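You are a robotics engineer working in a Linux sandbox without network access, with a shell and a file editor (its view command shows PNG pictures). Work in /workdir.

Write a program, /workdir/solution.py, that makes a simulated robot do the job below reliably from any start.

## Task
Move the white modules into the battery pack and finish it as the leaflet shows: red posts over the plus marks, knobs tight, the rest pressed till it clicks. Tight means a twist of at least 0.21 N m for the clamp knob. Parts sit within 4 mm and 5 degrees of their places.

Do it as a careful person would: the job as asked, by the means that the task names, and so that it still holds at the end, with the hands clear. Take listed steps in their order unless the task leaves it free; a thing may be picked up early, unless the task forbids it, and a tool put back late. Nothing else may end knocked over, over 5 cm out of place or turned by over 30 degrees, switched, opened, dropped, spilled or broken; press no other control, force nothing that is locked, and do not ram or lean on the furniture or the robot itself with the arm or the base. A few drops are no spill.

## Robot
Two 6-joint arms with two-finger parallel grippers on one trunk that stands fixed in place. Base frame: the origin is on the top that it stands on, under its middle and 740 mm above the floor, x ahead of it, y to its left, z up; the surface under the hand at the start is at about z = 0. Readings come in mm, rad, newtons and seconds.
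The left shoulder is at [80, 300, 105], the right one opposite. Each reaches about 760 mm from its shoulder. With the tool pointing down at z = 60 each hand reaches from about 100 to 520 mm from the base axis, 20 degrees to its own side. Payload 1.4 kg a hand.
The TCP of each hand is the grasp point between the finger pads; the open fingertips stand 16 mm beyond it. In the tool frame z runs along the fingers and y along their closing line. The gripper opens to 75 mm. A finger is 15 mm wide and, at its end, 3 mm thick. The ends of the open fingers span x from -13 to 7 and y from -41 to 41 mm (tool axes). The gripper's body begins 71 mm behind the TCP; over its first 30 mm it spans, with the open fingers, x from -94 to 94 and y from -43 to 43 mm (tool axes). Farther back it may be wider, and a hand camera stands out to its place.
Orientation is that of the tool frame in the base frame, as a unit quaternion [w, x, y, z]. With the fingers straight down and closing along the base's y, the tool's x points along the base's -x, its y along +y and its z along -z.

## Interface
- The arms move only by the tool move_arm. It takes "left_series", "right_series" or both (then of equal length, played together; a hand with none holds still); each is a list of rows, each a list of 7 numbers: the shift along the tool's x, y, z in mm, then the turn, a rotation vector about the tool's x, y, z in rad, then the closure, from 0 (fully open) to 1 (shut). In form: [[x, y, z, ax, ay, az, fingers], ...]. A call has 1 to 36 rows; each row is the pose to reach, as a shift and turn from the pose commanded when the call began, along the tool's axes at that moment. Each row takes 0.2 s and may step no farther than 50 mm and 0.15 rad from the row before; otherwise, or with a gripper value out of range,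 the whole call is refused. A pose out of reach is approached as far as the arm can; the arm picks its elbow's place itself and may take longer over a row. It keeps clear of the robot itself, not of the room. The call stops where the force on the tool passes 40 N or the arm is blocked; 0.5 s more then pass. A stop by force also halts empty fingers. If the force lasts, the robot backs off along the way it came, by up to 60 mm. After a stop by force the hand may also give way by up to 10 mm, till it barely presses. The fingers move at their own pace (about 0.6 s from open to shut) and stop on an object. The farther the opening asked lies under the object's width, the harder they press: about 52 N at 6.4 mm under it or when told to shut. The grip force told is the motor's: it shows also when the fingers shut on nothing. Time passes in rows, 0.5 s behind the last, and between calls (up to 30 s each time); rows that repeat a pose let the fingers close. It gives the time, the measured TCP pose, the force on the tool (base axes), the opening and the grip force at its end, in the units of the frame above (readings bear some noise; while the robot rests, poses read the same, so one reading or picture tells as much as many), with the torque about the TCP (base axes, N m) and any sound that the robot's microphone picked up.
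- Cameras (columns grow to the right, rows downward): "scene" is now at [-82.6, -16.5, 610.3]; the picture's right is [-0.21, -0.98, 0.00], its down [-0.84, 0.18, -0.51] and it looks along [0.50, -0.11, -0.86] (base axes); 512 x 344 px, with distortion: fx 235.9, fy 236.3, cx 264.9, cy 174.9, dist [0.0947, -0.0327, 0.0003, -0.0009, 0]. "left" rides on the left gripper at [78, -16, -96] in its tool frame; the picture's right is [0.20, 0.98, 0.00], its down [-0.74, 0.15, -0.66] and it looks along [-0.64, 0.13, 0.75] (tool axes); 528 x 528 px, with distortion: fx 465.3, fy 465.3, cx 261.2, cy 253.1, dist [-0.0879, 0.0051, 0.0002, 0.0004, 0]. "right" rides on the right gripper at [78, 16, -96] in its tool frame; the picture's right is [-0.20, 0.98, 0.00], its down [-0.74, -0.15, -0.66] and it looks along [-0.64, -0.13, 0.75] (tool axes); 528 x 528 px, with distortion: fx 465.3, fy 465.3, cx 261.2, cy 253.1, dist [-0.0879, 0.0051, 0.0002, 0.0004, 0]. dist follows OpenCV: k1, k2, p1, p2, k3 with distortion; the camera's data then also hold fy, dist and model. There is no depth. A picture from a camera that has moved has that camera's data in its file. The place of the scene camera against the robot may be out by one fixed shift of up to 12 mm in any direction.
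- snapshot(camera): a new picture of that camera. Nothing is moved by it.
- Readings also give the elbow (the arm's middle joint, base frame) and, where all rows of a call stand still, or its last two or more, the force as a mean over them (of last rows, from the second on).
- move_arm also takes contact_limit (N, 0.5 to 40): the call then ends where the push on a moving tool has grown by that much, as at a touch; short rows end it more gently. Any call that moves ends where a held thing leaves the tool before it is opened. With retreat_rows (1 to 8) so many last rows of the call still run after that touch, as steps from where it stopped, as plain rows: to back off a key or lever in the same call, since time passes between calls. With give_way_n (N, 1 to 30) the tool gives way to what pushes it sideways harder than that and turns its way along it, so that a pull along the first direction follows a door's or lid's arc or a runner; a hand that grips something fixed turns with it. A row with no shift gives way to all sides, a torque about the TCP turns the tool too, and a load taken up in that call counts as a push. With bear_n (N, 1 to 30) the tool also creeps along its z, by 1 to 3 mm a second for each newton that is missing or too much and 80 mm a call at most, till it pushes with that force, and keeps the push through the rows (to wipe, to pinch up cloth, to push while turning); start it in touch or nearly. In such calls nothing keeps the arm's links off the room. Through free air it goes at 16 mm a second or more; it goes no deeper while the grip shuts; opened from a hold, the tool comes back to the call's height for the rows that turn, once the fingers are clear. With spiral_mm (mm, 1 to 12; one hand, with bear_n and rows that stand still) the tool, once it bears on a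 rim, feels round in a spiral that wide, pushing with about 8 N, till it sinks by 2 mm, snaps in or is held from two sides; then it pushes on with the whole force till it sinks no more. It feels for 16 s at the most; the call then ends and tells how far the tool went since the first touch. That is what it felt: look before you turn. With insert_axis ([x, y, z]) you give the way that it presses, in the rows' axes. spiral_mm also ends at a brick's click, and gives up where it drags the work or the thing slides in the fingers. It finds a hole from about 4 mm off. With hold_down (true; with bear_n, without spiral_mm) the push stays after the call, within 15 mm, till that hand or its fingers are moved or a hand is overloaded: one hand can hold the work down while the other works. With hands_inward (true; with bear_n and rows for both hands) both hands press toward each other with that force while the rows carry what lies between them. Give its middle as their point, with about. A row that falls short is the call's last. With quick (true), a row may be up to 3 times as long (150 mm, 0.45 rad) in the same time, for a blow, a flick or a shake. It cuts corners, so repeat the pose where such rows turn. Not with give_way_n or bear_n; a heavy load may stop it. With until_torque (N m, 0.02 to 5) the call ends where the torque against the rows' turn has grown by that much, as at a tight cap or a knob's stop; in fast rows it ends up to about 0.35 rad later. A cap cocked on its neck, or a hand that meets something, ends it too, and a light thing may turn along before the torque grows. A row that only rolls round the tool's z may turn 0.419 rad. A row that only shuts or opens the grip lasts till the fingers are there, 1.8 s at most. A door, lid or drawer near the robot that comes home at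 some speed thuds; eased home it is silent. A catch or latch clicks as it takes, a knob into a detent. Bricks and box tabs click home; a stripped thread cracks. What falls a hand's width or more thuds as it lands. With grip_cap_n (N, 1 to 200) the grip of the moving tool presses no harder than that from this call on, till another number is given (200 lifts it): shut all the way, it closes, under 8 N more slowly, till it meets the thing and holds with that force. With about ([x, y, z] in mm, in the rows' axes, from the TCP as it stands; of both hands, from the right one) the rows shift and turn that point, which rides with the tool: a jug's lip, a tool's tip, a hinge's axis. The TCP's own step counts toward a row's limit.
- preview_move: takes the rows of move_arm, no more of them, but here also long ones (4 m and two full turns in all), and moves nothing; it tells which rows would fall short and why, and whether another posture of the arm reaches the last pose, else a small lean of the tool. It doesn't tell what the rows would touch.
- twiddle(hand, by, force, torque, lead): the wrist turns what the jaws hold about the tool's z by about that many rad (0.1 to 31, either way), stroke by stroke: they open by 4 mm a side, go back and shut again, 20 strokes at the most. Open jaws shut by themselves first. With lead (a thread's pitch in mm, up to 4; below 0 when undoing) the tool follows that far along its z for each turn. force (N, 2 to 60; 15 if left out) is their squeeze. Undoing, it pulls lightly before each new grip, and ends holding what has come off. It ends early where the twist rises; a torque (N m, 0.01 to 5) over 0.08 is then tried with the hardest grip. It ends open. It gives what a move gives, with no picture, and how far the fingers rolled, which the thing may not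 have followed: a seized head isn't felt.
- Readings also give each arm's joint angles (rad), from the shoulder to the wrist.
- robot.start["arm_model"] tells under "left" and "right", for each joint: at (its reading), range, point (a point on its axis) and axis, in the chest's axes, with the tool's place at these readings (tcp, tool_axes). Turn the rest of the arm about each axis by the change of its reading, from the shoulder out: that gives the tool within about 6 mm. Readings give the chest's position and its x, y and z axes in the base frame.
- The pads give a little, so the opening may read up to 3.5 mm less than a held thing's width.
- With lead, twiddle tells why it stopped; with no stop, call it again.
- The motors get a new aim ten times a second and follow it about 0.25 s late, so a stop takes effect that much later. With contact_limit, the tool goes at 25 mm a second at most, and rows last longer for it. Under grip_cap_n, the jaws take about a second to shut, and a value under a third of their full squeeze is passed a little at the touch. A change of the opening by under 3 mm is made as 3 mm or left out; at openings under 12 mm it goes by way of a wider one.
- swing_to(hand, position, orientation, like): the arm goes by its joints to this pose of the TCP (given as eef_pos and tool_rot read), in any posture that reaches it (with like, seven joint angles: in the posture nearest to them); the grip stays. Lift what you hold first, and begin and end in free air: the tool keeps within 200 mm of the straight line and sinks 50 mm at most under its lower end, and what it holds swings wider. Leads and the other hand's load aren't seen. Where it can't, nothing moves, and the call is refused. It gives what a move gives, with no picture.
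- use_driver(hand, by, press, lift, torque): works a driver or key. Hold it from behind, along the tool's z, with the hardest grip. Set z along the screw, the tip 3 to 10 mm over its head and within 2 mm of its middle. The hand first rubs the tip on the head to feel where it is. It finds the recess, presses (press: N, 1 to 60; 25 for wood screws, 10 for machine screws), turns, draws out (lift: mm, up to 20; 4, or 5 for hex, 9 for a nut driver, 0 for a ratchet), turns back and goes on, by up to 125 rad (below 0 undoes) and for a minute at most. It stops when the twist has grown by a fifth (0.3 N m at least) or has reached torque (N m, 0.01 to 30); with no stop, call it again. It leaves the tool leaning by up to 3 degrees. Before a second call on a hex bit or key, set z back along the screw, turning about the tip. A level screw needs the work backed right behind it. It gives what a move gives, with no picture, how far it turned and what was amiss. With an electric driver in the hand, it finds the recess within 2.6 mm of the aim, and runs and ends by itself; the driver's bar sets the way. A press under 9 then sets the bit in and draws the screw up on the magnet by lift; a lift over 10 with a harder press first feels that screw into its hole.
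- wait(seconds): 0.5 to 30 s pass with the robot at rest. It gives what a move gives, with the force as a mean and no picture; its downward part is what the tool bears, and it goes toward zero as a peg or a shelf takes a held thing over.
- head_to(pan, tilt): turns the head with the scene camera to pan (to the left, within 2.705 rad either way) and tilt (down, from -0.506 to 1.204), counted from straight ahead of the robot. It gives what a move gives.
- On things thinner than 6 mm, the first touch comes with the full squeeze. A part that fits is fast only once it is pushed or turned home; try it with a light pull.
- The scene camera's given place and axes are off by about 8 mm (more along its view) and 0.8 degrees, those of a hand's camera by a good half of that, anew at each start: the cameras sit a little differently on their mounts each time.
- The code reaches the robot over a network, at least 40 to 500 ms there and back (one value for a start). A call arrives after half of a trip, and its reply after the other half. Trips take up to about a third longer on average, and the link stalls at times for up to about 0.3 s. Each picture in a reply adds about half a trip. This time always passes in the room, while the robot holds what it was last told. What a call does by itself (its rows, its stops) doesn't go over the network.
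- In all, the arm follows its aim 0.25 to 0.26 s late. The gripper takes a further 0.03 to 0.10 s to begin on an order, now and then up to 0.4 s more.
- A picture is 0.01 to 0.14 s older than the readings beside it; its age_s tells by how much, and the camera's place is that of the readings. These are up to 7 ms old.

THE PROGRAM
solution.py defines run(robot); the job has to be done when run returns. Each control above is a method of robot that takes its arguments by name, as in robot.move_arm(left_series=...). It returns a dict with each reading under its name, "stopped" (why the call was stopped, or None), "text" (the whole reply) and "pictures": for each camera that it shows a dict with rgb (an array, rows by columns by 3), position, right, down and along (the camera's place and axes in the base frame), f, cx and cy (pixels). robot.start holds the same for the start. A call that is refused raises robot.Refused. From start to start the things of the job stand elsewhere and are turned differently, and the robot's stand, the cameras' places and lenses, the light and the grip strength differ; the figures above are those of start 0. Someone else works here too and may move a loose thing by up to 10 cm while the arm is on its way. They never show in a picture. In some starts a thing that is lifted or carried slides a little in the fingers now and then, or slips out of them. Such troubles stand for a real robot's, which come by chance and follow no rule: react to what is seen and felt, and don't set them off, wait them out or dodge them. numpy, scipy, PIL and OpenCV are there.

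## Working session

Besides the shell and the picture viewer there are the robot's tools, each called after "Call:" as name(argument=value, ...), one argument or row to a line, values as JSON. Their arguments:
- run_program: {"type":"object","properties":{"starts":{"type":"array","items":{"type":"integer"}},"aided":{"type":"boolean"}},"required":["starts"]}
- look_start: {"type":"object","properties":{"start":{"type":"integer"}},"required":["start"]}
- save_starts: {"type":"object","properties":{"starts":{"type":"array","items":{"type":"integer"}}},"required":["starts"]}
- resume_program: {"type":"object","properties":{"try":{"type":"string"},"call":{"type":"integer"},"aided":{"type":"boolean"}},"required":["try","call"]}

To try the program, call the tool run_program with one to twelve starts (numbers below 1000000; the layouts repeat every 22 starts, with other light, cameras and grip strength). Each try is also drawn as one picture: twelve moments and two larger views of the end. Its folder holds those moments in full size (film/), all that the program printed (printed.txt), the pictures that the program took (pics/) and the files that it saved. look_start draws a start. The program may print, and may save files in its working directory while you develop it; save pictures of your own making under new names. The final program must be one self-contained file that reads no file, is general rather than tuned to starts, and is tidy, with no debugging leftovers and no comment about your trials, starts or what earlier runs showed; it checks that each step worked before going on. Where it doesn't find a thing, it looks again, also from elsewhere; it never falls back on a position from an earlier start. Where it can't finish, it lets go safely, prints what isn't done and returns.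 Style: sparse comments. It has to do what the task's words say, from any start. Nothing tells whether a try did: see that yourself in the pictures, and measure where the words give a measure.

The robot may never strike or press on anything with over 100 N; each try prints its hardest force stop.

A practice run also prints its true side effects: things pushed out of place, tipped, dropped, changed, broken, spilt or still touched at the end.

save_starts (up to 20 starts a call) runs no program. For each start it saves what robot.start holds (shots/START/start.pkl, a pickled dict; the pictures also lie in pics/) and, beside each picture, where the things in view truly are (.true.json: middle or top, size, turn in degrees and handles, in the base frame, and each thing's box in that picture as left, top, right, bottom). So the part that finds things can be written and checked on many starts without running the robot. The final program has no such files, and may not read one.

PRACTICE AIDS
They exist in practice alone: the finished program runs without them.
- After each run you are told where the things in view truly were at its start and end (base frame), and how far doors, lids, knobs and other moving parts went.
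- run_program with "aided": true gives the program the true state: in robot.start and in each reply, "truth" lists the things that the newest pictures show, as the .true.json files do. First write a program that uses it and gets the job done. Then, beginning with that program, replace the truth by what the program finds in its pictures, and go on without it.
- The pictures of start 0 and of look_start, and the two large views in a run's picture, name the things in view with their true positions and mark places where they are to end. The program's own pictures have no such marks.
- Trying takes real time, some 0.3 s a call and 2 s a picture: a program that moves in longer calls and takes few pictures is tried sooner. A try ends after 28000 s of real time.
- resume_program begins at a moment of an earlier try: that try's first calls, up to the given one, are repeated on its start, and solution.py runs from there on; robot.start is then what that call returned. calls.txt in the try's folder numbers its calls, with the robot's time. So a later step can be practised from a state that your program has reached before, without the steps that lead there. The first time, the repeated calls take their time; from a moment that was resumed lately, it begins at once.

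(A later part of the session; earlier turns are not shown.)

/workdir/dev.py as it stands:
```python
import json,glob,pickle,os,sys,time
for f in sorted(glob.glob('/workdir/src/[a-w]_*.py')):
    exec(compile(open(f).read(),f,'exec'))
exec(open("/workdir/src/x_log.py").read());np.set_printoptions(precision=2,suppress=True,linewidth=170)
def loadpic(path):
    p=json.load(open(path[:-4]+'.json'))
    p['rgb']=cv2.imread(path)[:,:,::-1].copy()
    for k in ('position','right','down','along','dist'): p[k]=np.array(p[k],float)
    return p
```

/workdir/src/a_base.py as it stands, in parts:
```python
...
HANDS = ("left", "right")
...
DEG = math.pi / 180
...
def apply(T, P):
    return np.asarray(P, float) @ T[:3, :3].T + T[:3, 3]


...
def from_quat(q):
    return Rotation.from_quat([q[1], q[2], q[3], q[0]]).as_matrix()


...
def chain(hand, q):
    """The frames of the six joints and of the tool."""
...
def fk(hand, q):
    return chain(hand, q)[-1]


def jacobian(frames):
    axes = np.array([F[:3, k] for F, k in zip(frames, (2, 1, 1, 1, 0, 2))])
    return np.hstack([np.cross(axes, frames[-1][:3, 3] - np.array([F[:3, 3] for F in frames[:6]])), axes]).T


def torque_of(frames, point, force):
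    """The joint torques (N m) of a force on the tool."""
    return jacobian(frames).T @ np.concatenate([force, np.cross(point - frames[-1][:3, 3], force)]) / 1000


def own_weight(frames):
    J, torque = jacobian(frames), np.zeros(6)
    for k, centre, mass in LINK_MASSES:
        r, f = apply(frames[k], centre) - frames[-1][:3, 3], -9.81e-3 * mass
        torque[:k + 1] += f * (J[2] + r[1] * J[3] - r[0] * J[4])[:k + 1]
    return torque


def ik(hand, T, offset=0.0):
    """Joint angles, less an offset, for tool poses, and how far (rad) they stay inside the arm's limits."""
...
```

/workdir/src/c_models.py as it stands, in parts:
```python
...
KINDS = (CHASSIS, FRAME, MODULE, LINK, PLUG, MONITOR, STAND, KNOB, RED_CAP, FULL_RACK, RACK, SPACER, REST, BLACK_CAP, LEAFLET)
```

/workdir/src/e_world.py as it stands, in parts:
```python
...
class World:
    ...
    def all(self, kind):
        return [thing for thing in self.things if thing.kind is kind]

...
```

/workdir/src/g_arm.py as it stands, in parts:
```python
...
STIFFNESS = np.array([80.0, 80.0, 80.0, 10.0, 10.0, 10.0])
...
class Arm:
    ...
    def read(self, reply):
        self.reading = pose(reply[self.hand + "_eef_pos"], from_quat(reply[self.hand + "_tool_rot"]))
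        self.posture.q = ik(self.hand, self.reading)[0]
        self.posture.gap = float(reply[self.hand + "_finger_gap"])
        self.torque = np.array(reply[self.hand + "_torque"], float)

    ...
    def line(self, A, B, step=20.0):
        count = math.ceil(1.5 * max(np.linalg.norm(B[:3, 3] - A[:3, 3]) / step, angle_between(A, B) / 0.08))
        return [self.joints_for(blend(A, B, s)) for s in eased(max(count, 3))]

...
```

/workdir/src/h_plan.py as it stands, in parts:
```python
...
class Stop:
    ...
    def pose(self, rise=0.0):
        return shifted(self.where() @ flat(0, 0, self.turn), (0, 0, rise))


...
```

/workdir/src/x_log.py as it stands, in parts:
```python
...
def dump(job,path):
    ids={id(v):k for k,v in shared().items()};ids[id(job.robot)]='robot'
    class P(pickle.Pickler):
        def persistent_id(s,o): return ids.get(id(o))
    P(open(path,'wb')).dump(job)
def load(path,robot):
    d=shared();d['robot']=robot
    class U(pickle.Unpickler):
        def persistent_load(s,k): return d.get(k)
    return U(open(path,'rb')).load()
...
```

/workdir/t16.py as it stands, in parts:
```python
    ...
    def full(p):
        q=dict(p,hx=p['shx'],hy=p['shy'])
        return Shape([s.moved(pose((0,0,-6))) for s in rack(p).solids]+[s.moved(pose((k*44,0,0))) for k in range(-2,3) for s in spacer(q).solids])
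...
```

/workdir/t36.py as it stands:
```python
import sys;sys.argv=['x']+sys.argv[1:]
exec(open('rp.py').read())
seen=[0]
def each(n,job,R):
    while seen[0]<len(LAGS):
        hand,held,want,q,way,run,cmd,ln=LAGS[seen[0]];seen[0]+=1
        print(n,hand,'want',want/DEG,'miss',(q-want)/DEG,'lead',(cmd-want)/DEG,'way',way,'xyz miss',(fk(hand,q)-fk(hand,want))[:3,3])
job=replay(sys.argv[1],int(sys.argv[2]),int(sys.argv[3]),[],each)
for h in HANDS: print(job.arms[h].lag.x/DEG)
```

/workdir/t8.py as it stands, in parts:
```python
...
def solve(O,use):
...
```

```bash
cd /workdir && export OMP_NUM_THREADS=1 OPENBLAS_NUM_THREADS=1 && python t36.py 029_start22 636 770 | grep -v '^\[' | grep -v '^ \[' | grep -v 'right want' | sed -e 's/lead.*xyz/xyz/' | cut -c1-200
```

```text
636 costs [8.1]
637 pick cell monitor left lean 31 gap 66 [235.82 312.    10.51] 
639 left want [-10.06  24.64  99.07  87.76  -8.7   12.8 ] miss [ 0.77  0.52  0.1  -1.89  0.14  0.43] xyz miss [ 5.2   1.91 -7.14]
641 left want [-10.22  26.8  103.1   81.7   -8.62  12.76] miss [ 0.9   0.37 -0.1   0.26  0.05  0.17] xyz miss [-0.61  3.34 -0.35]
643 left want [-10.22  26.71 103.1   81.66  -8.63  12.74] miss [0.83 0.4  0.11 0.14 0.08 0.22] xyz miss [-1.34  3.16 -1.06]
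644 left want [-10.22  26.69 103.1   81.66  -8.63  12.74] miss [ 0.6   0.32  0.09  0.06 -0.12 -0.05] xyz miss [-0.86  2.66 -0.92]
645 left want [-10.24  29.18 105.51  76.78  -8.62  12.72] miss [ 0.56 -0.03  0.42 -0.29  0.03 -0.05] xyz miss [-1.33  2.14 -1.16]
647 left want [-10.28  29.05 105.51  76.75  -8.61  12.68] miss [ 0.55  0.13  0.06  0.08  0.03 -0.05] xyz miss [-0.76  1.98 -0.27]
648 left want [-10.28  29.03 105.53  76.74  -8.61  12.72] miss [ 0.5  -0.09  0.09  0.02  0.04 -0.01] xyz miss [-0.44  1.75  0.22]
649 left want [-10.28  29.03 105.53  76.75  -8.61  12.72] miss [ 0.3   0.14  0.09  0.03 -0.04  0.01] xyz miss [-0.7   1.35 -0.42]
650 at grasp [0.8 1.0 0.9 | 0.2 0.2 -0.2] gap 55.2 56.4
652 put cell monitor None lean 34 [98.7 87.7 10.9]
653 left want [-34.69   4.12 132.76  61.64  31.   -59.05] miss [ 0.12  0.21 -0.06 -0.18  0.3  -0.16] xyz miss [ 0.84 -1.   -0.08]
655 left want [-34.74   7.56 135.38  55.54  31.01 -59.12] miss [ 0.16  0.3   0.22 -0.2   0.3  -0.11] xyz miss [-0.53  0.11 -0.91]
657 over [0.5 -4.2 0.4 | -0.6 -0.5 0.3] down [1.2 -0.4 0.2 | -0.3 -0.2 -0.1] []
660 costs [7.9]
660 pick cell monitor left lean 42 gap 75 [99.48 86.75 10.9 ] 
660 left want [-28.23   6.43 127.33  68.15  29.21 -52.64] miss [ 0.8   0.29  0.11  0.2   0.06 -0.1 ] xyz miss [ 1.25  1.77 -0.48]
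661 left want [-22.4   13.81 122.17  74.84  32.39 -42.71] miss [ 0.67  0.38  0.06 -0.07 -0.12  0.1 ] xyz miss [ 1.6   1.79 -1.43]
663 left want [-26.7   13.84 130.52  63.52  35.54 -47.47] miss [ 0.47 -0.1   0.3  -0.16  0.13 -0.02] xyz miss [ 0.47  0.92 -0.24]
665 left want [-30.9   15.42 134.94  55.26  37.46 -51.71] miss [ 2.15 -0.89 -1.33  2.64 -1.    0.15] xyz miss [8.83 4.15 6.69]
Trying again: the fingers do not get round the cell monitor
666 TROUBLE the fingers do not get round the cell monitor
667 costs [8.7]
667 pick cell monitor left lean 43 gap 63 [98.2  86.68 10.32] 
669 left want [-46.07  -7.45 128.39  72.91  42.45 109.85] miss [ 0.31  0.22  0.1  -0.05  0.26  0.12] xyz miss [ 0.3   0.1  -0.67]
671 left want [-44.29  -3.95 132.19  67.09  41.27 111.68] miss [1.12 0.38 0.02 0.25 0.14 0.46] xyz miss [ 2.52  2.02 -0.82]
673 left want [-44.63  -4.23 132.22  67.03  41.18 111.15] miss [0.92 0.4  0.08 0.07 0.04 0.56] xyz miss [ 2.33  1.6  -1.31]
674 left want [-44.62  -4.25 132.22  67.03  41.18 111.13] miss [ 0.86  0.12 -0.02  0.11  0.1   0.39] xyz miss [ 2.51  1.   -0.06]
675 left want [-44.62  -4.25 132.24  67.03  41.18 111.13] miss [ 0.71  0.04 -0.05  0.07 -0.05  0.21] xyz miss [2.41 1.   0.02]
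676 left want [-47.33  -3.04 136.49  59.21  41.79 107.61] miss [ 0.63  0.34 -0.3   0.41  0.1   0.27] xyz miss [1.87 0.58 0.37]
678 left want [-47.18  -2.9  136.31  59.41  41.8  107.85] miss [ 0.57 -0.15  0.02  0.23  0.1   0.15] xyz miss [1.23 0.96 0.67]
679 left want [-47.18  -2.92 136.31  59.41  41.8  107.85] miss [ 0.34 -0.06  0.12 -0.27  0.07 -0.32] xyz miss [ 1.21  0.18 -0.28]
680 at grasp [0.9 0.5 -0.6 | -0.4 -0.0 -0.4] gap 55.0 56.4
682 load 0.3 0.47 3.7 [-0.2 -0.4 -1.4 | 0.5 -1.2 0.5]
682 put cell monitor None lean 49 [119.98  29.99   0.  ]
684 left want [-43.12  16.94 121.59  62.47  46.75 -63.63] miss [ 0.56  0.18  0.   -0.12  0.03 -0.08] xyz miss [ 2.72  0.44 -0.75]
685 load 4.0 0.74 0.9 [3.7 0.1 4.5 | -0.1 7.1 -0.0]
686 left want [-45.02  15.33 124.16  55.84  40.88 -68.82] miss [ 0.81  0.17  0.26 -0.15  0.03  0.03] xyz miss [ 2.86  1.75 -1.39]
688 over [-0.2 -3.8 3.4 | 0.1 -0.3 0.7] down [-1.7 -1.4 -0.7 | 0.7 -0.1 0.8] []
691 costs [0.0]
691 left want [-35.8   15.74 114.07  72.62  38.65 -58.58] miss [ 0.88  0.34 -0.02  0.45  0.01  0.34] xyz miss [ 2.55  2.6  -0.48]
693 pick cell monitor right lean 0 gap 42 [122.02  29.24   0.  ] 
693 left want [77.35 -2.86 57.3  74.48  0.    0.  ] miss [ 0.19  0.34 -0.43 -0.2  -1.81  0.47] xyz miss [-6.09  3.5   1.2 ]
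701 at grasp [-0.1 -0.8 -1.0 | -0.1 -0.3 -0.0] gap 21.2 21.8
703 put cell monitor [-75. -94.  12.] lean 1 [ 370.25 -220.01   11.74]
Trying again: the right arm was stopped: stopped in row 6 (right hand): the held thing left the tool; the commanded pose is now the measured one
705 TROUBLE the right arm was stopped: stopped in row 6 (right hand): the held thing left the tool; the commanded pose is now the measured one
709 left want [-81.36 -34.7  118.32  80.02  -1.1   -5.33] miss [ 1.16 -0.78  0.2   0.32  2.43 -0.42] xyz miss [-5.09  1.84  0.67]
710 search ['cell monitor'] [130.  40.   0.]
711 left want [77.35 -2.86 57.3  74.48  0.    0.  ] miss [ 0.02 -0.08  0.77 -0.53 -2.75  0.09] xyz miss [-7.69  3.   -2.3 ]
714 search ['cell monitor'] [ 90. 160.   0.]
714 costs [16.9]
716 pick cell monitor left lean 1 gap 63 [ 68.3  147.2   11.24] MAKESHIFT [12.  -1.  24.6] 0
718 left want [-70.53 -17.42 130.26  67.36   0.27 -15.09] miss [ 0.48 -0.59  0.45  0.48  1.49 -0.54] xyz miss [-4.55  2.28  0.42]
720 left want [-69.67 -14.13 135.4   59.87   1.39 -13.82] miss [ 0.44 -0.72  0.66 -0.24  0.6  -0.72] xyz miss [-1.62  1.12 -0.64]
722 left want [-70.07 -10.75 138.39  54.75   1.27 -14.31] miss [ 0.16 -0.82  0.8  -0.02  0.57 -0.63] xyz miss [-2.73  2.54 -0.52]
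724 left want [-70.12 -10.51 138.23  54.96   1.23 -14.52] miss [ 0.31 -0.54  0.87 -0.02  0.57 -0.32] xyz miss [-2.49  3.59 -1.36]
725 left want [-70.12 -10.51 138.25  54.95   1.23 -14.52] miss [ 0.24 -0.38  0.88 -0.1   0.65 -0.22] xyz miss [-2.77  3.43 -1.79]
Trying again: the fingers do not get round the cell monitor
726 TROUBLE the fingers do not get round the cell monitor
726 left want [-70.12 -10.51 138.25  54.95   1.23 -14.52] miss [ 0.18 -0.14  0.71 -0.    0.64 -0.03] xyz miss [-2.67  3.23 -1.69]
727 costs [18.3]
728 pick cell monitor right lean 22 gap 56 [ 68.27 147.23  10.1 ] MAKESHIFT [12.  -1.  24.6] 0
728 left want [77.35 -2.86 57.3  74.48  0.    0.  ] miss [-0.41  0.72 -0.18 -0.57 -3.03  0.35] xyz miss [-5.39  6.4  -1.2 ]
Trying again: the cell monitor is not where it was
733 TROUBLE the cell monitor is not where it was
737 left want [77.35 -2.86 57.3  74.48  0.    0.  ] miss [ 0.23  0.21  0.23 -0.6  -1.69  0.28] xyz miss [-5.69  4.2  -0.7 ]
739 search ['cell monitor'] [ 90. 160.   0.]
739 costs [17.1]
740 pick cell monitor left lean 1 gap 63 [ 68.35 148.45  10.69] MAKESHIFT [12.  -1.  24.6] 0
742 left want [-70.29 -17.3  130.33  67.32   0.68 -14.37] miss [ 0.62 -0.7   0.55  0.46  1.31 -0.36] xyz miss [-3.72  2.94  0.26]
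744 left want [-70.2  -12.96 134.67  60.44   0.95 -14.48] miss [ 0.25 -0.51  0.69 -0.14  0.9  -0.41] xyz miss [-2.98  1.61 -1.  ]
746 left want [-70.13 -10.48 138.28  54.88   1.08 -14.53] miss [-0.06 -0.39  0.41 -0.03  0.76 -0.54] xyz miss [-3.17  0.61 -0.22]
748 left want [-70.02 -10.32 138.07  55.06   1.09 -14.57] miss [ 0.07 -0.1   0.56 -0.02  0.79 -0.24] xyz miss [-3.17  2.05 -1.3 ]
749 left want [-70.02 -10.32 138.09  55.05   1.09 -14.57] miss [-0.1  -0.15  0.53 -0.03  0.71 -0.16] xyz miss [-3.26  1.81 -1.12]
750 left want [-70.02 -10.32 138.09  55.05   1.09 -14.57] miss [ 0.64 -0.16  0.55 -0.11  0.78 -0.09] xyz miss [-1.46  2.01 -1.22]
751 at grasp [2.4 0.1 1.3 | 0.7 0.5 -0.8] gap 49.1 49.2
753 put cell monitor None lean 1 [98.7 87.7 10.9]
754 left want [-69.25   1.22 120.37  59.85   1.33  -8.29] miss [ 0.21 -0.11  0.42  0.01  0.52 -0.31] xyz miss [-1.65  1.71 -0.89]
756 left want [-69.19   3.16 123.95  54.39   1.59  -8.02] miss [ 0.05 -0.39  0.55 -0.15  0.36 -0.27] xyz miss [-1.75  1.58 -0.48]
758 over [-1.6 -4.7 -0.6 | -0.3 -0.5 0.3] down [-1.5 0.6 -1.1 | -0.2 -0.1 0.0] []
761 costs [7.9]
761 pick cell monitor left lean 42 gap 75 [97.   88.49 10.9 ] 
761 left want [-68.93   0.06 118.25  63.21   1.79  -7.98] miss [ 0.68 -0.63  0.56 -0.06  0.17  0.01] xyz miss [1.14 2.74 0.23]
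762 left want [-22.38  13.33 122.74  74.81  32.29 -42.57] miss [1.21 0.35 1.13 0.04 0.16 0.5 ] xyz miss [-2.25  4.45 -2.08]
764 left want [-26.55  13.71 130.72  63.78  35.16 -47.06] miss [ 0.75 -0.08  1.33 -0.55  0.17 -0.04] xyz miss [-2.93  3.29 -2.29]
766 left want [-30.8   15.31 135.1   55.57  37.1  -51.39] miss [ 2.5  -1.15 -0.3   2.78  0.53  0.47] xyz miss [4.38 4.28 9.36]
Trying again: the fingers do not get round the cell monitor
767 TROUBLE the fingers do not get round the cell monitor
768 costs [8.7]
768 pick cell monitor left lean 43 gap 63 [96.58 89.04 10.25] 
770 left want [-46.12  -7.8  128.72  73.27  42.28 110.16] miss [ 0.54 -0.24  0.79  0.35  0.39  0.22] xyz miss [-2.48  3.46 -1.26]
```

```bash
cd /workdir && export OMP_NUM_THREADS=1 OPENBLAS_NUM_THREADS=1 && cat > t37.py <<'E'
exec(open('dev.py').read())
# integrate the rows to get the believed command and compare it with the reading at the parking place
for d in sorted(glob.glob('runs/%s*'%sys.argv[1])):
    calls=pickle.load(open(d+'/log.pkl','rb'))[1];L=pickle.load(open(d+'/lags.pkl','rb'))
    print(d,[(i+1,c[1]['hand']) for i,c in enumerate(calls) if c[0]=='swing_to'])
    idx={}
    for i,c in enumerate(calls):
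        for h in HANDS:
            if h+'_eef_pos' in c[2]: idx.setdefault((h,tuple(np.round(ik(h,pose(c[2][h+'_eef_pos'],from_quat(c[2][h+'_tool_rot'])))[0],9))),i+1)
    for h in HANDS:
        out=[]
        for hand,held,want,q,way,run,cmd,ln in L:
            if hand==h and abs(abs(want[0])-1.35)<1e-6:
                out.append('%s:%s'%(idx.get((h,tuple(np.round(q,9)))),'(%.0f %.0f %.0f)'%tuple((fk(h,q)-fk(h,want))[:3,3])))
        print(h,' '.join(out[:32]))
E
python t37.py 029
```

```text
runs/029_start22 [(299, 'right'), (488, 'left'), (504, 'right'), (705, 'right')]
left 3:(-3 -0 2) 18:(-0 -2 4) 28:(3 2 -2) 38:(1 2 -2) 42:(1 -1 -1) 54:(1 1 2) 121:(-1 1 4) 164:(0 1 1) 325:(1 0 3) 497:(-4 1 1) 584:(-3 0 0) 693:(-6 4 1) 711:(-8 3 -2) 728:(-5 6 -1) 737:(-6 4 -1) 795:(-10 6 1) 859:(-3 3 3) 868:(-3 4 1) 876:(-5 5 0) 889:(-1 1 3) 895:(-4 4 3) 901:(-7 4 2) 911:(-3 3 1) 925:(-3 2 3) 937:(-4 3 3) 943:(-4 0 4) 951:(-4 2 -2) 969:(-3 1 4) 977:(-4 2 0) 985:(-3 3 1) 993:(-3 3 4) 1001:(-3 2 1)
right 4:(1 2 1) 25:(-2 1 2) 35:(1 -4 1) 41:(-0 -0 -1) 47:(-1 -1 -2) 79:(-3 -1 3) 142:(-0 2 3) 426:(-0 3 3) 637:(-2 6 10) 708:(-2 -1 2) 716:(2 -1 1) 736:(-2 1 -3) 740:(-3 -0 1) 818:(1 -1 1) 873:(-1 -1 1) 879:(-0 -1 2) 892:(0 -1 1) 898:(1 -1 1) 908:(1 -0 -1) 916:(3 -1 1) 928:(-0 0 -1) 940:(0 -1 2) 946:(2 -0 1) 960:(-0 1 2) 974:(1 2 -0) 982:(2 0 -0) 988:(-0 0 5) 996:(0 0 -1) 1006:(1 0 0) 1021:(2 -1 1) 1033:(0 0 1) 1039:(1 -2 1)
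runs/029_start24 [(507, 'left'), (524, 'left'), (793, 'right'), (795, 'right'), (809, 'right')]
left 3:(-3 -0 2) 17:(-1 -2 3) 26:(0 1 -3) 36:(2 -1 1) 225:(-1 1 4) 265:(0 1 2) 354:(-0 1 2) 584:(-0 1 3) 632:(-0 1 4) 725:(-1 -0 1) 791:(-3 2 2) 847:(-1 -4 8)
right 4:(0 1 2) 25:(0 1 -1) 33:(2 -1 -1) 42:(1 -2 0) 243:(1 0 -2) 283:(1 0 -1) 325:(2 1 -2) 373:(3 -0 -0) 605:(2 1 -1) 680:(2 -1 -2) 748:(-1 -2 -2) 822:(0 -1 -0)
runs/029_start3 [(518, 'left'), (534, 'right'), (619, 'right'), (795, 'left')]
left 3:(0 0 3) 17:(-1 -2 0) 27:(0 1 1) 38:(1 2 -1) 107:(0 0 0) 173:(-1 -2 0) 283:(0 -1 3) 379:(-2 -2 3) 527:(-0 -0 4) 653:(-0 -2 3) 716:(0 0 1) 794:(-3 7 -3)
right 4:(1 3 3) 24:(-1 -1 5) 35:(-2 0 4) 41:(2 -2 0) 134:(0 -1 1) 259:(0 2 3) 301:(-2 6 -3) 348:(-0 1 5) 463:(-1 0 1) 622:(-1 -1 1) 696:(-0 1 3) 745:(-0 2 -0)
runs/029_start36 [(73, 'left'), (292, 'right'), (536, 'left'), (551, 'left'), (564, 'left'), (764, 'right'), (766, 'right'), (781, 'right'), (785, 'right'), (808, 'right'), (812, 'right'), (836, 'right'), (840, 'right'), (863, 'right'), (867, 'right')]
left 3:(-2 -1 1) 17:(0 -1 0) 33:(-1 0 -0) 280:(1 1 1) 384:(1 1 -2) 657:(-1 -1 4) 762:(0 -0 1)
right 4:(-0 1 2) 26:(-0 -1 -1) 36:(-0 -1 2) 295:(-1 -0 -1) 354:(-1 0 -0) 403:(-1 -1 -1) 679:(-2 -2 -2) 879:(-0 -0 3)
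```

```bash
cd /workdir && export OMP_NUM_THREADS=1 OPENBLAS_NUM_THREADS=1 && cat plot.py; cat > t38.py <<'E'
exec(open('dev.py').read())
from plot import *
P=[]
for d in sorted(glob.glob('runs/%s*'%sys.argv[1])):
    calls=pickle.load(open(d+'/log.pkl','rb'))[1];L=pickle.load(open(d+'/lags.pkl','rb'))
    idx={}
    for i,c in enumerate(calls):
        for h in HANDS:
            if h+'_eef_pos' in c[2]: idx.setdefault((h,tuple(np.round(ik(h,pose(c[2][h+'_eef_pos'],from_quat(c[2][h+'_tool_rot'])))[0],9))),i+1)
    for h in HANDS:
        rows=[]
        for hand,held,want,q,way,run,cmd,ln in L:
            if hand!=h: continue
            fr=chain(h,q);own=own_weight(fr);w=own.copy()
            if held:
                k=next(k for k in KINDS if k.name==held[0]);w=w+torque_of(fr,apply(fr[-1],held[1]),np.array([0,0,-9.81*k.mass]))
            rows.append((idx.get((h,tuple(np.round(q,9))),0),q,way,w,cmd-q-(own-w)/STIFFNESS,(run>0.5*DEG)&(way!=0)))
        n=np.array([r[0] for r in rows]);res=np.zeros((len(rows),6))
        for j in range(6):
            A=np.array([[1,r[3][j],r[2][j],r[2][j]*abs(r[3][j])] for r in rows]);b=np.array([r[4][j] for r in rows]);ok=np.array([r[5][j] for r in rows])
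            wt=ok*1.0*(np.arange(len(rows))<90)
            for _ in range(8):
                x=np.linalg.solve((A.T*wt)@A+1e-3*np.eye(4),(A.T*wt)@b);e=b-A@x;wt=ok/(1+(e/(0.2*DEG))**2)*(np.arange(len(rows))<90)
            res[:,j]=-e
        good=np.array([r[5].all() for r in rows])
        D=np.array([jacobian(chain(h,r[1]))@e for r,e in zip(rows,res)])
        pickle.dump((n,D,good),open('v/drift_%s_%s.pkl'%(d.split('_')[-1],h),'wb'))
        im=np.full((200,640,3),255,np.uint8)
        cv2.line(im,(0,50),(640,50),(200,200,200));cv2.line(im,(0,150),(640,150),(200,200,200))
        for i,c in enumerate(calls):
            if c[0]=='swing_to' and c[1]['hand']==h: cv2.line(im,(int(i*.64),0),(int(i*.64),200),(0,0,0))
        for x in range(0,1000,100): cv2.putText(im,str(x),(int(x*.64),198),0,0.35,(0,0,0))
        for k,col in enumerate(((0,0,255),(0,170,0),(255,0,0))):
            for a,v in zip(n[good],D[good]):
                cv2.circle(im,(int(a*.64),int(50-5*v[k])),1,col,-1);cv2.circle(im,(int(a*.64),int(150-25*v[3+k]/DEG)),1,col,-1)
        cv2.putText(im,d[5:]+' '+h,(3,12),0,0.4,(0,0,0));P.append(im)
cv2.imwrite('v/m.png',np.vstack([np.hstack(P[i:i+2]) for i in range(0,len(P),2)]))
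E
python t38.py 029
```

```text
import cv2,numpy as np
COL=[(0,0,255),(255,0,0),(0,160,0),(0,160,255),(200,0,200),(0,0,0),(160,160,0),(100,100,100)]
def panel(series,title='',w=400,h=280,line=True):
    im=np.full((h,w,3),255,np.uint8)
    X=np.concatenate([np.asarray(s[0],float) for s in series]);Y=np.concatenate([np.asarray(s[1],float) for s in series])
    x0,x1,y0,y1=X.min(),X.max()+1e-9,Y.min(),Y.max()+1e-9
    f=lambda x,y:(int(45+(x-x0)/(x1-x0)*(w-55)),int(h-20-(y-y0)/(y1-y0)*(h-40)))
    for lo,hi,ax in ((x0,x1,0),(y0,y1,1)):
        st=10**np.floor(np.log10((hi-lo)/2));st*=[1,2,5][int((hi-lo)/st>8)+int((hi-lo)/st>16)]
        for t in np.arange(np.ceil(lo/st),np.floor(hi/st)+1)*st:
            a,b=(f(t,y0),f(t,y1)) if ax==0 else (f(x0,t),f(x1,t))
            cv2.line(im,a,b,(225,225,225) if abs(t)>1e-9 else (170,170,170));cv2.putText(im,'%g'%round(t,6),(a[0]-8,a[1]+14) if ax==0 else (2,a[1]+4),0,0.35,(0,0,0))
    for k,(x,y) in enumerate(series):
        P=[f(a,b) for a,b in zip(x,y)]
        for i,p in enumerate(P):
            cv2.circle(im,p,2,COL[k%8],-1)
            if line and i: cv2.line(im,P[i-1],p,COL[k%8],1,cv2.LINE_AA)
    cv2.putText(im,title,(50,13),0,0.45,(0,0,0));return im
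def grid(ims,cols,out='v/m.png'):
    ims=list(ims)
    while len(ims)%cols: ims.append(np.zeros_like(ims[0]))
    cv2.imwrite(out,np.vstack([np.hstack(ims[i:i+cols]) for i in range(0,len(ims),cols)]))
```

View /workdir/v/m.png

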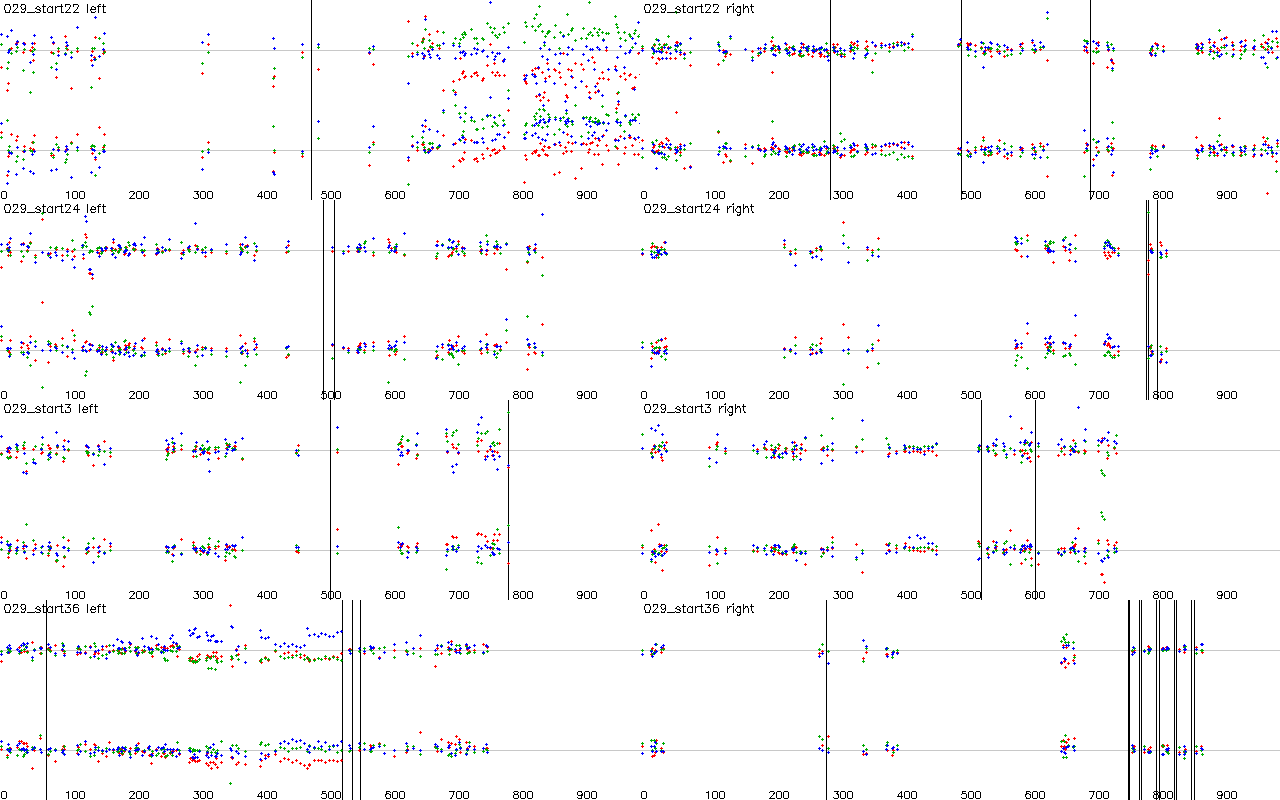

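```bash
cd /workdir && export OMP_NUM_THREADS=1 OPENBLAS_NUM_THREADS=1 && cat > t39.py <<'E'
exec(open('dev.py').read())
for d in sorted(glob.glob('runs/%s*'%sys.argv[1])):
    calls=pickle.load(open(d+'/log.pkl','rb'))[1]
    for h in HANDS:
        n,D,good=pickle.load(open('v/drift_%s_%s.pkl'%(d.split('_')[-1],h),'rb'));n,D=n[good],D[good]
        out=[]
        for i,c in enumerate(calls[:1000]):
            r=c[1].get(h+'_series')
            if r and len(r)==36:
                a,b=D[n<i][-7:],D[n>i+1][:7]
                step=np.linalg.norm(np.subtract(r[-1][:3],r[-2][:3]))
                if len(a) and len(b): out.append('%d(step %.0f): %.1fmm %.1fdeg'%(i+1,step,np.linalg.norm(np.median(b,0)[:3]-np.median(a,0)[:3]),np.linalg.norm(np.median(b,0)[3:]-np.median(a,0)[3:])/DEG))
        print(d[5:],h,'; '.join(out))
E
python t39.py 029;  python - <<'E'
import pickle
c=pickle.load(open('/workdir/runs/029_start36/log.pkl','rb'))[1]
for n in range(274,300):
    print(n,c[n-1][0],[(k,len(v)) for k,v in c[n-1][1].items() if hasattr(v,'__len__')],c[n-1][2].get('t'),c[n-1][2].get('taken'))
print(c[279][2]['text'])
E
```

```text
029_start22 left 17(step 0): 5.6mm 0.7deg; 111(step 21): 2.8mm 0.4deg; 120(step 26): 1.1mm 0.2deg; 154(step 10): 5.2mm 0.7deg; 163(step 1): 4.0mm 0.3deg; 432(step 0): 4.6mm 0.9deg; 435(step 3): 4.6mm 0.9deg; 438(step 0): 4.6mm 0.9deg; 441(step 0): 4.6mm 0.9deg; 444(step 0): 4.6mm 0.9deg; 447(step 4): 4.6mm 0.9deg; 450(step 0): 4.6mm 0.9deg; 453(step 3): 4.6mm 0.9deg; 456(step 0): 4.6mm 0.9deg; 459(step 3): 4.6mm 0.9deg; 462(step 0): 4.6mm 0.9deg; 465(step 4): 4.6mm 0.9deg; 468(step 0): 4.6mm 0.9deg; 471(step 4): 4.6mm 0.9deg; 475(step 0): 2.7mm 0.5deg; 478(step 4): 2.7mm 0.5deg; 481(step 0): 2.7mm 0.5deg; 484(step 4): 2.7mm 0.5deg; 487(step 0): 2.7mm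 0.5deg; 496(step 4): 2.7mm 0.5deg; 577(step 33): 5.6mm 0.5deg; 583(step 34): 5.6mm 0.6deg; 638(step 15): 5.5mm 0.5deg; 668(step 23): 1.3mm 0.2deg; 683(step 7): 7.1mm 1.4deg; 692(step 18): 7.2mm 1.4deg; 717(step 33): 6.1mm 1.0deg; 741(step 33): 1.1mm 0.2deg; 769(step 4): 1.7mm 0.4deg; 785(step 4): 4.5mm 0.1deg; 794(step 26): 4.2mm 0.1deg; 880(step 31): 1.6mm 0.0deg; 883(step 16): 4.3mm 0.2deg; 947(step 31): 0.3mm 0.2deg; 950(step 27): 3.9mm 0.1deg; 997(step 33): 1.1mm 0.2deg; 1000(step 32): 1.8mm 0.2deg
029_start22 right 43(step 35): 0.7mm 0.2deg; 46(step 22): 0.8mm 0.4deg; 363(step 15): 1.8mm 0.2deg; 380(step 2): 1.0mm 0.4deg; 383(step 2): 1.0mm 0.4deg; 386(step 2): 1.1mm 0.4deg; 389(step 2): 1.1mm 0.4deg; 392(step 2): 1.0mm 0.3deg; 395(step 2): 1.0mm 0.3deg; 398(step 2): 1.1mm 0.2deg; 401(step 2): 1.1mm 0.2deg; 404(step 2): 0.7mm 0.1deg; 407(step 2): 0.7mm 0.1deg; 410(step 2): 0.5mm 0.2deg; 413(step 0): 0.5mm 0.2deg; 416(step 2): 0.3mm 0.3deg; 419(step 2): 0.3mm 0.3deg; 498(step 8): 1.1mm 0.4deg; 503(step 2): 1.5mm 0.3deg; 569(step 0): 0.7mm 0.1deg; 593(step 11): 0.7mm 0.3deg; 603(step 0): 0.7mm 0.2deg; 694(step 33): 1.3mm 0.3deg; 707(step 0): 2.7mm 0.2deg; 712(step 0): 2.7mm 0.2deg; 715(step 0): 2.8mm 0.2deg; 729(step 21): 3.0mm 0.3deg; 735(step 5): 2.1mm 0.3deg; 738(step 15): 1.4mm 0.2deg; 740(step 15): 2.6mm 0.2deg; 796(step 32): 2.3mm 0.1deg; 902(step 30): 1.8mm 0.1deg; 905(step 25): 1.2mm 0.1deg; 912(step 16): 1.3mm 0.2deg; 915(step 20): 1.7mm 0.2deg; 970(step 6): 1.7mm 0.2deg; 973(step 15): 0.8mm 0.2deg; 980(step 8): 0.4mm 0.2deg
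029_start24 left 96(step 9): 0.5mm 0.2deg; 105(step 7): 0.5mm 0.2deg; 340(step 21): 0.5mm 0.1deg; 347(step 1): 0.5mm 0.1deg; 374(step 0): 0.6mm 0.1deg; 390(step 1): 0.7mm 0.2deg; 397(step 6): 0.7mm 0.2deg; 402(step 3): 0.5mm 0.2deg; 405(step 0): 0.5mm 0.2deg; 408(step 1): 0.5mm 0.2deg; 411(step 0): 0.5mm 0.2deg; 414(step 3): 0.5mm 0.2deg; 417(step 3): 0.5mm 0.2deg; 420(step 3): 0.5mm 0.2deg; 423(step 3): 0.5mm 0.2deg; 426(step 3): 0.5mm 0.2deg; 429(step 3): 0.5mm 0.2deg; 432(step 3): 0.5mm 0.2deg; 435(step 3): 0.5mm 0.2deg; 438(step 3): 0.5mm 0.2deg; 441(step 3): 0.5mm 0.2deg; 452(step 0): 0.6mm 0.2deg; 455(step 4): 0.6mm 0.2deg; 458(step 0): 0.6mm 0.2deg; 461(step 4): 0.6mm 0.2deg; 464(step 0): 0.6mm 0.2deg; 467(step 4): 0.6mm 0.2deg; 470(step 0): 0.6mm 0.2deg; 473(step 0): 0.6mm 0.2deg; 476(step 0): 0.6mm 0.2deg; 479(step 3): 0.6mm 0.2deg; 482(step 0): 0.6mm 0.2deg; 485(step 0): 0.6mm 0.2deg; 488(step 0): 0.6mm 0.2deg; 491(step 1): 0.6mm 0.2deg; 494(step 4): 0.6mm 0.2deg; 497(step 1): 0.6mm 0.2deg; 500(step 0): 0.6mm 0.2deg; 503(step 4): 0.6mm 0.2deg; 506(step 0): 0.6mm 0.2deg; 523(step 3): 0.3mm 0.2deg; 568(step 10): 0.7mm 0.1deg; 606(step 33): 0.5mm 0.1deg; 681(step 20): 1.3mm 0.2deg; 691(step 6): 0.7mm 0.2deg; 713(step 26): 1.1mm 0.2deg; 749(step 0): 1.3mm 0.1deg; 759(step 9): 1.5mm 0.2deg; 790(step 0): 1.7mm 0.4deg; 823(step 0): 1.9mm 0.4deg
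029_start24 right 24(step 0): 1.1mm 0.3deg; 27(step 15): 1.1mm 0.3deg; 37(step 0): 0.9mm 0.1deg; 372(step 7): 3.0mm 0.5deg; 585(step 5): 3.0mm 0.4deg; 604(step 36): 1.3mm 0.3deg; 633(step 22): 1.3mm 0.4deg; 646(step 21): 0.6mm 0.2deg; 661(step 12): 0.6mm 0.2deg; 679(step 21): 1.1mm 0.2deg; 747(step 26): 2.4mm 0.7deg; 792(step 1): 1.9mm 0.7deg; 807(step 4): 1.6mm 0.7deg; 812(step 2): 1.6mm 0.7deg; 821(step 26): 1.7mm 0.4deg
029_start3 left 145(step 6): 0.6mm 0.3deg; 302(step 18): 1.6mm 0.2deg; 313(step 7): 1.7mm 0.2deg; 363(step 12): 0.8mm 0.2deg; 371(step 3): 1.4mm 0.2deg; 378(step 8): 1.4mm 0.2deg; 468(step 3): 2.1mm 0.2deg; 471(step 3): 2.1mm 0.2deg; 474(step 3): 2.1mm 0.2deg; 477(step 1): 2.1mm 0.2deg; 480(step 3): 2.1mm 0.2deg; 483(step 3): 2.1mm 0.2deg; 486(step 3): 2.1mm 0.2deg; 489(step 3): 2.1mm 0.2deg; 492(step 3): 2.1mm 0.2deg; 495(step 3): 2.1mm 0.2deg; 499(step 3): 2.1mm 0.2deg; 502(step 3): 2.1mm 0.2deg; 505(step 3): 2.1mm 0.2deg; 508(step 3): 2.1mm 0.2deg; 511(step 3): 2.1mm 0.2deg; 514(step 3): 2.1mm 0.2deg; 517(step 3): 2.1mm 0.2deg; 706(step 33): 1.5mm 0.4deg; 715(step 32): 1.0mm 0.4deg; 758(step 2): 2.0mm 0.3deg; 777(step 8): 3.3mm 0.7deg; 793(step 22): 7.1mm 1.3deg
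029_start3 right 28(step 3): 0.9mm 0.1deg; 108(step 29): 1.2mm 0.2deg; 118(step 8): 1.2mm 0.1deg; 259(step 14): 0.7mm 0.1deg; 301(step 12): 0.8mm 0.2deg; 380(step 35): 0.5mm 0.2deg; 384(step 1): 0.5mm 0.2deg; 399(step 5): 0.9mm 0.3deg; 412(step 5): 1.0mm 0.6deg; 417(step 1): 0.3mm 0.5deg; 420(step 2): 0.3mm 0.5deg; 423(step 1): 0.8mm 0.2deg; 426(step 2): 0.8mm 0.2deg; 429(step 1): 0.3mm 0.2deg; 432(step 2): 0.3mm 0.2deg; 435(step 1): 0.2mm 0.2deg; 438(step 3): 0.2mm 0.2deg; 441(step 1): 0.5mm 0.1deg; 444(step 3): 0.5mm 0.1deg; 447(step 1): 0.5mm 0.6deg; 450(step 3): 0.5mm 0.6deg; 453(step 1): 0.9mm 0.6deg; 456(step 3): 0.9mm 0.6deg; 528(step 21): 1.1mm 0.4deg; 533(step 1): 0.8mm 0.3deg; 567(step 23): 0.8mm 0.2deg; 578(step 13): 0.7mm 0.2deg; 606(step 15): 1.3mm 0.1deg; 618(step 14): 1.0mm 0.2deg; 696(step 11): 2.2mm 0.4deg; 729(step 33): 0.7mm 0.9deg; 744(step 34): 4.4mm 0.3deg
029_start36 left 29(step 0): 0.8mm 0.2deg; 32(step 0): 0.9mm 0.2deg; 146(step 19): 0.7mm 0.1deg; 155(step 6): 1.5mm 0.2deg; 165(step 18): 0.9mm 0.1deg; 404(step 31): 0.9mm 0.2deg; 423(step 4): 1.7mm 0.5deg; 430(step 6): 1.7mm 0.5deg; 435(step 1): 1.6mm 0.5deg; 438(step 3): 1.6mm 0.5deg; 441(step 1): 1.5mm 0.5deg; 444(step 3): 1.5mm 0.5deg; 447(step 1): 1.5mm 0.5deg; 450(step 3): 1.5mm 0.5deg; 453(step 1): 0.3mm 0.4deg; 456(step 3): 0.3mm 0.4deg; 459(step 1): 1.7mm 0.2deg; 462(step 3): 1.7mm 0.2deg; 465(step 1): 2.1mm 0.2deg; 468(step 3): 2.1mm 0.2deg; 471(step 1): 2.5mm 0.2deg; 474(step 3): 2.5mm 0.2deg; 487(step 1): 2.0mm 0.2deg; 490(step 3): 2.0mm 0.2deg; 493(step 1): 0.4mm 0.2deg; 496(step 3): 0.4mm 0.2deg; 499(step 1): 0.5mm 0.2deg; 502(step 3): 0.5mm 0.2deg; 505(step 1): 0.7mm 0.2deg; 508(step 3): 0.7mm 0.2deg; 511(step 1): 1.2mm 0.1deg; 514(step 3): 1.2mm 0.1deg; 517(step 1): 3.4mm 0.4deg; 520(step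 3): 3.4mm 0.4deg; 523(step 1): 3.4mm 0.4deg; 526(step 3): 3.4mm 0.4deg; 529(step 1): 3.9mm 0.5deg; 532(step 3): 3.9mm 0.5deg; 535(step 1): 3.8mm 0.5deg; 545(step 10): 3.8mm 0.5deg; 550(step 1): 3.1mm 0.6deg; 563(step 1): 3.0mm 0.6deg; 569(step 14): 3.0mm 0.6deg; 680(step 29): 0.6mm 0.3deg; 710(step 20): 1.3mm 0.2deg; 742(step 12): 1.1mm 0.2deg; 752(step 26): 1.0mm 0.1deg; 761(step 0): 0.8mm 0.2deg
029_start36 right 402(step 33): 2.6mm 0.3deg; 658(step 0): 2.6mm 0.2deg; 678(step 38): 2.8mm 0.3deg; 763(step 1): 2.8mm 0.4deg; 779(step 4): 0.8mm 0.3deg; 788(step 9): 1.0mm 0.2deg; 806(step 22): 0.4mm 0.1deg; 815(step 23): 0.4mm 0.1deg; 834(step 22): 0.2mm 0.1deg; 843(step 10): 0.4mm 0.1deg; 861(step 32): 1.1mm 0.1deg; 870(step 10): 1.2mm 0.1deg; 878(step 32): 1.4mm 0.2deg
274 move_arm [('left_series', 5)] 614.7 None
275 move_arm [('left_series', 1)] 615.9 None
276 move_arm [('left_series', 11)] 618.9 None
277 snapshot [('camera', 4)] None 
278 move_arm [('left_series', 13)] 623.4 None
279 snapshot [('camera', 4)] None 
280 move_arm [('left_series', 21)] 629.9 None
281 move_arm [('right_series', 25)] 635.7 None
282 snapshot [('camera', 5)] None 
283 move_arm [('right_series', 6)] 638.3 None
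284 snapshot [('camera', 5)] None 
285 move_arm [('right_series', 7)] 641.1 None
286 snapshot [('camera', 5)] None 
287 move_arm [('right_series', 6)] 643.7 None
288 move_arm [('right_series', 1)] 644.9 None
289 move_arm [('right_series', 8)] 647.3 None
290 snapshot [('camera', 5)] None 
291 move_arm [('right_series', 28)] 653.9 None
292 swing_to [('hand', 5), ('position', 3), ('orientation', 4), ('like', 7)] 654.8 None
293 move_arm [('right_series', 1)] 656.0 None
294 move_arm [('right_series', 6)] 658.0 None
295 move_arm [('right_series', 34)] 665.6 None
296 move_arm [('left_series', 30)] 672.5 None
297 snapshot [('camera', 4)] None 
298 move_arm [('left_series', 22)] 678.7 None
299 snapshot [('camera', 4)] None 
t: 629.9
left_eef_pos: [132.9, 623.4, 376.3]
left_tool_rot: [0.338, -0.563, 0.705, 0.269]
left_contact_force: [-0.1, -0.7, 0.7]
left_torque: [-0.02, 0.02, 0.02]
left_finger_gap: 27.6
left_grasp_force: 0.1
left_joint angles: [-1.351, -0.042, 0.0, 0.986, 1.304, 1.567, -0.002]
left_elbow: [62.1, 308.8, 368.9]
right_eef_pos: [132.6, -622.9, 375.1]
right_tool_rot: [0.335, 0.564, 0.704, -0.272]
right_contact_force: [-0.5, 0.2, -0.8]
right_torque: [0.01, 0.03, 0.01]
right_finger_gap: 75.0
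right_grasp_force: 0.1
right_joint angles: [-1.346, -0.049, 0.0, 0.998, 1.3, 1.58, 0.002]
right_elbow: [61.9, -307.1, 369.1]
left joints allow a turn about the tool's z of: [2.094, -2.094]
chest position: [-0.2, 0.2, 104.9]
chest axes: [[1.0, 0.0, 0.0], [0.0, 1.0, 0.0], [0.0, 0.0, 1.0]]
head pan, tilt: [-0.6, 0.998]
```

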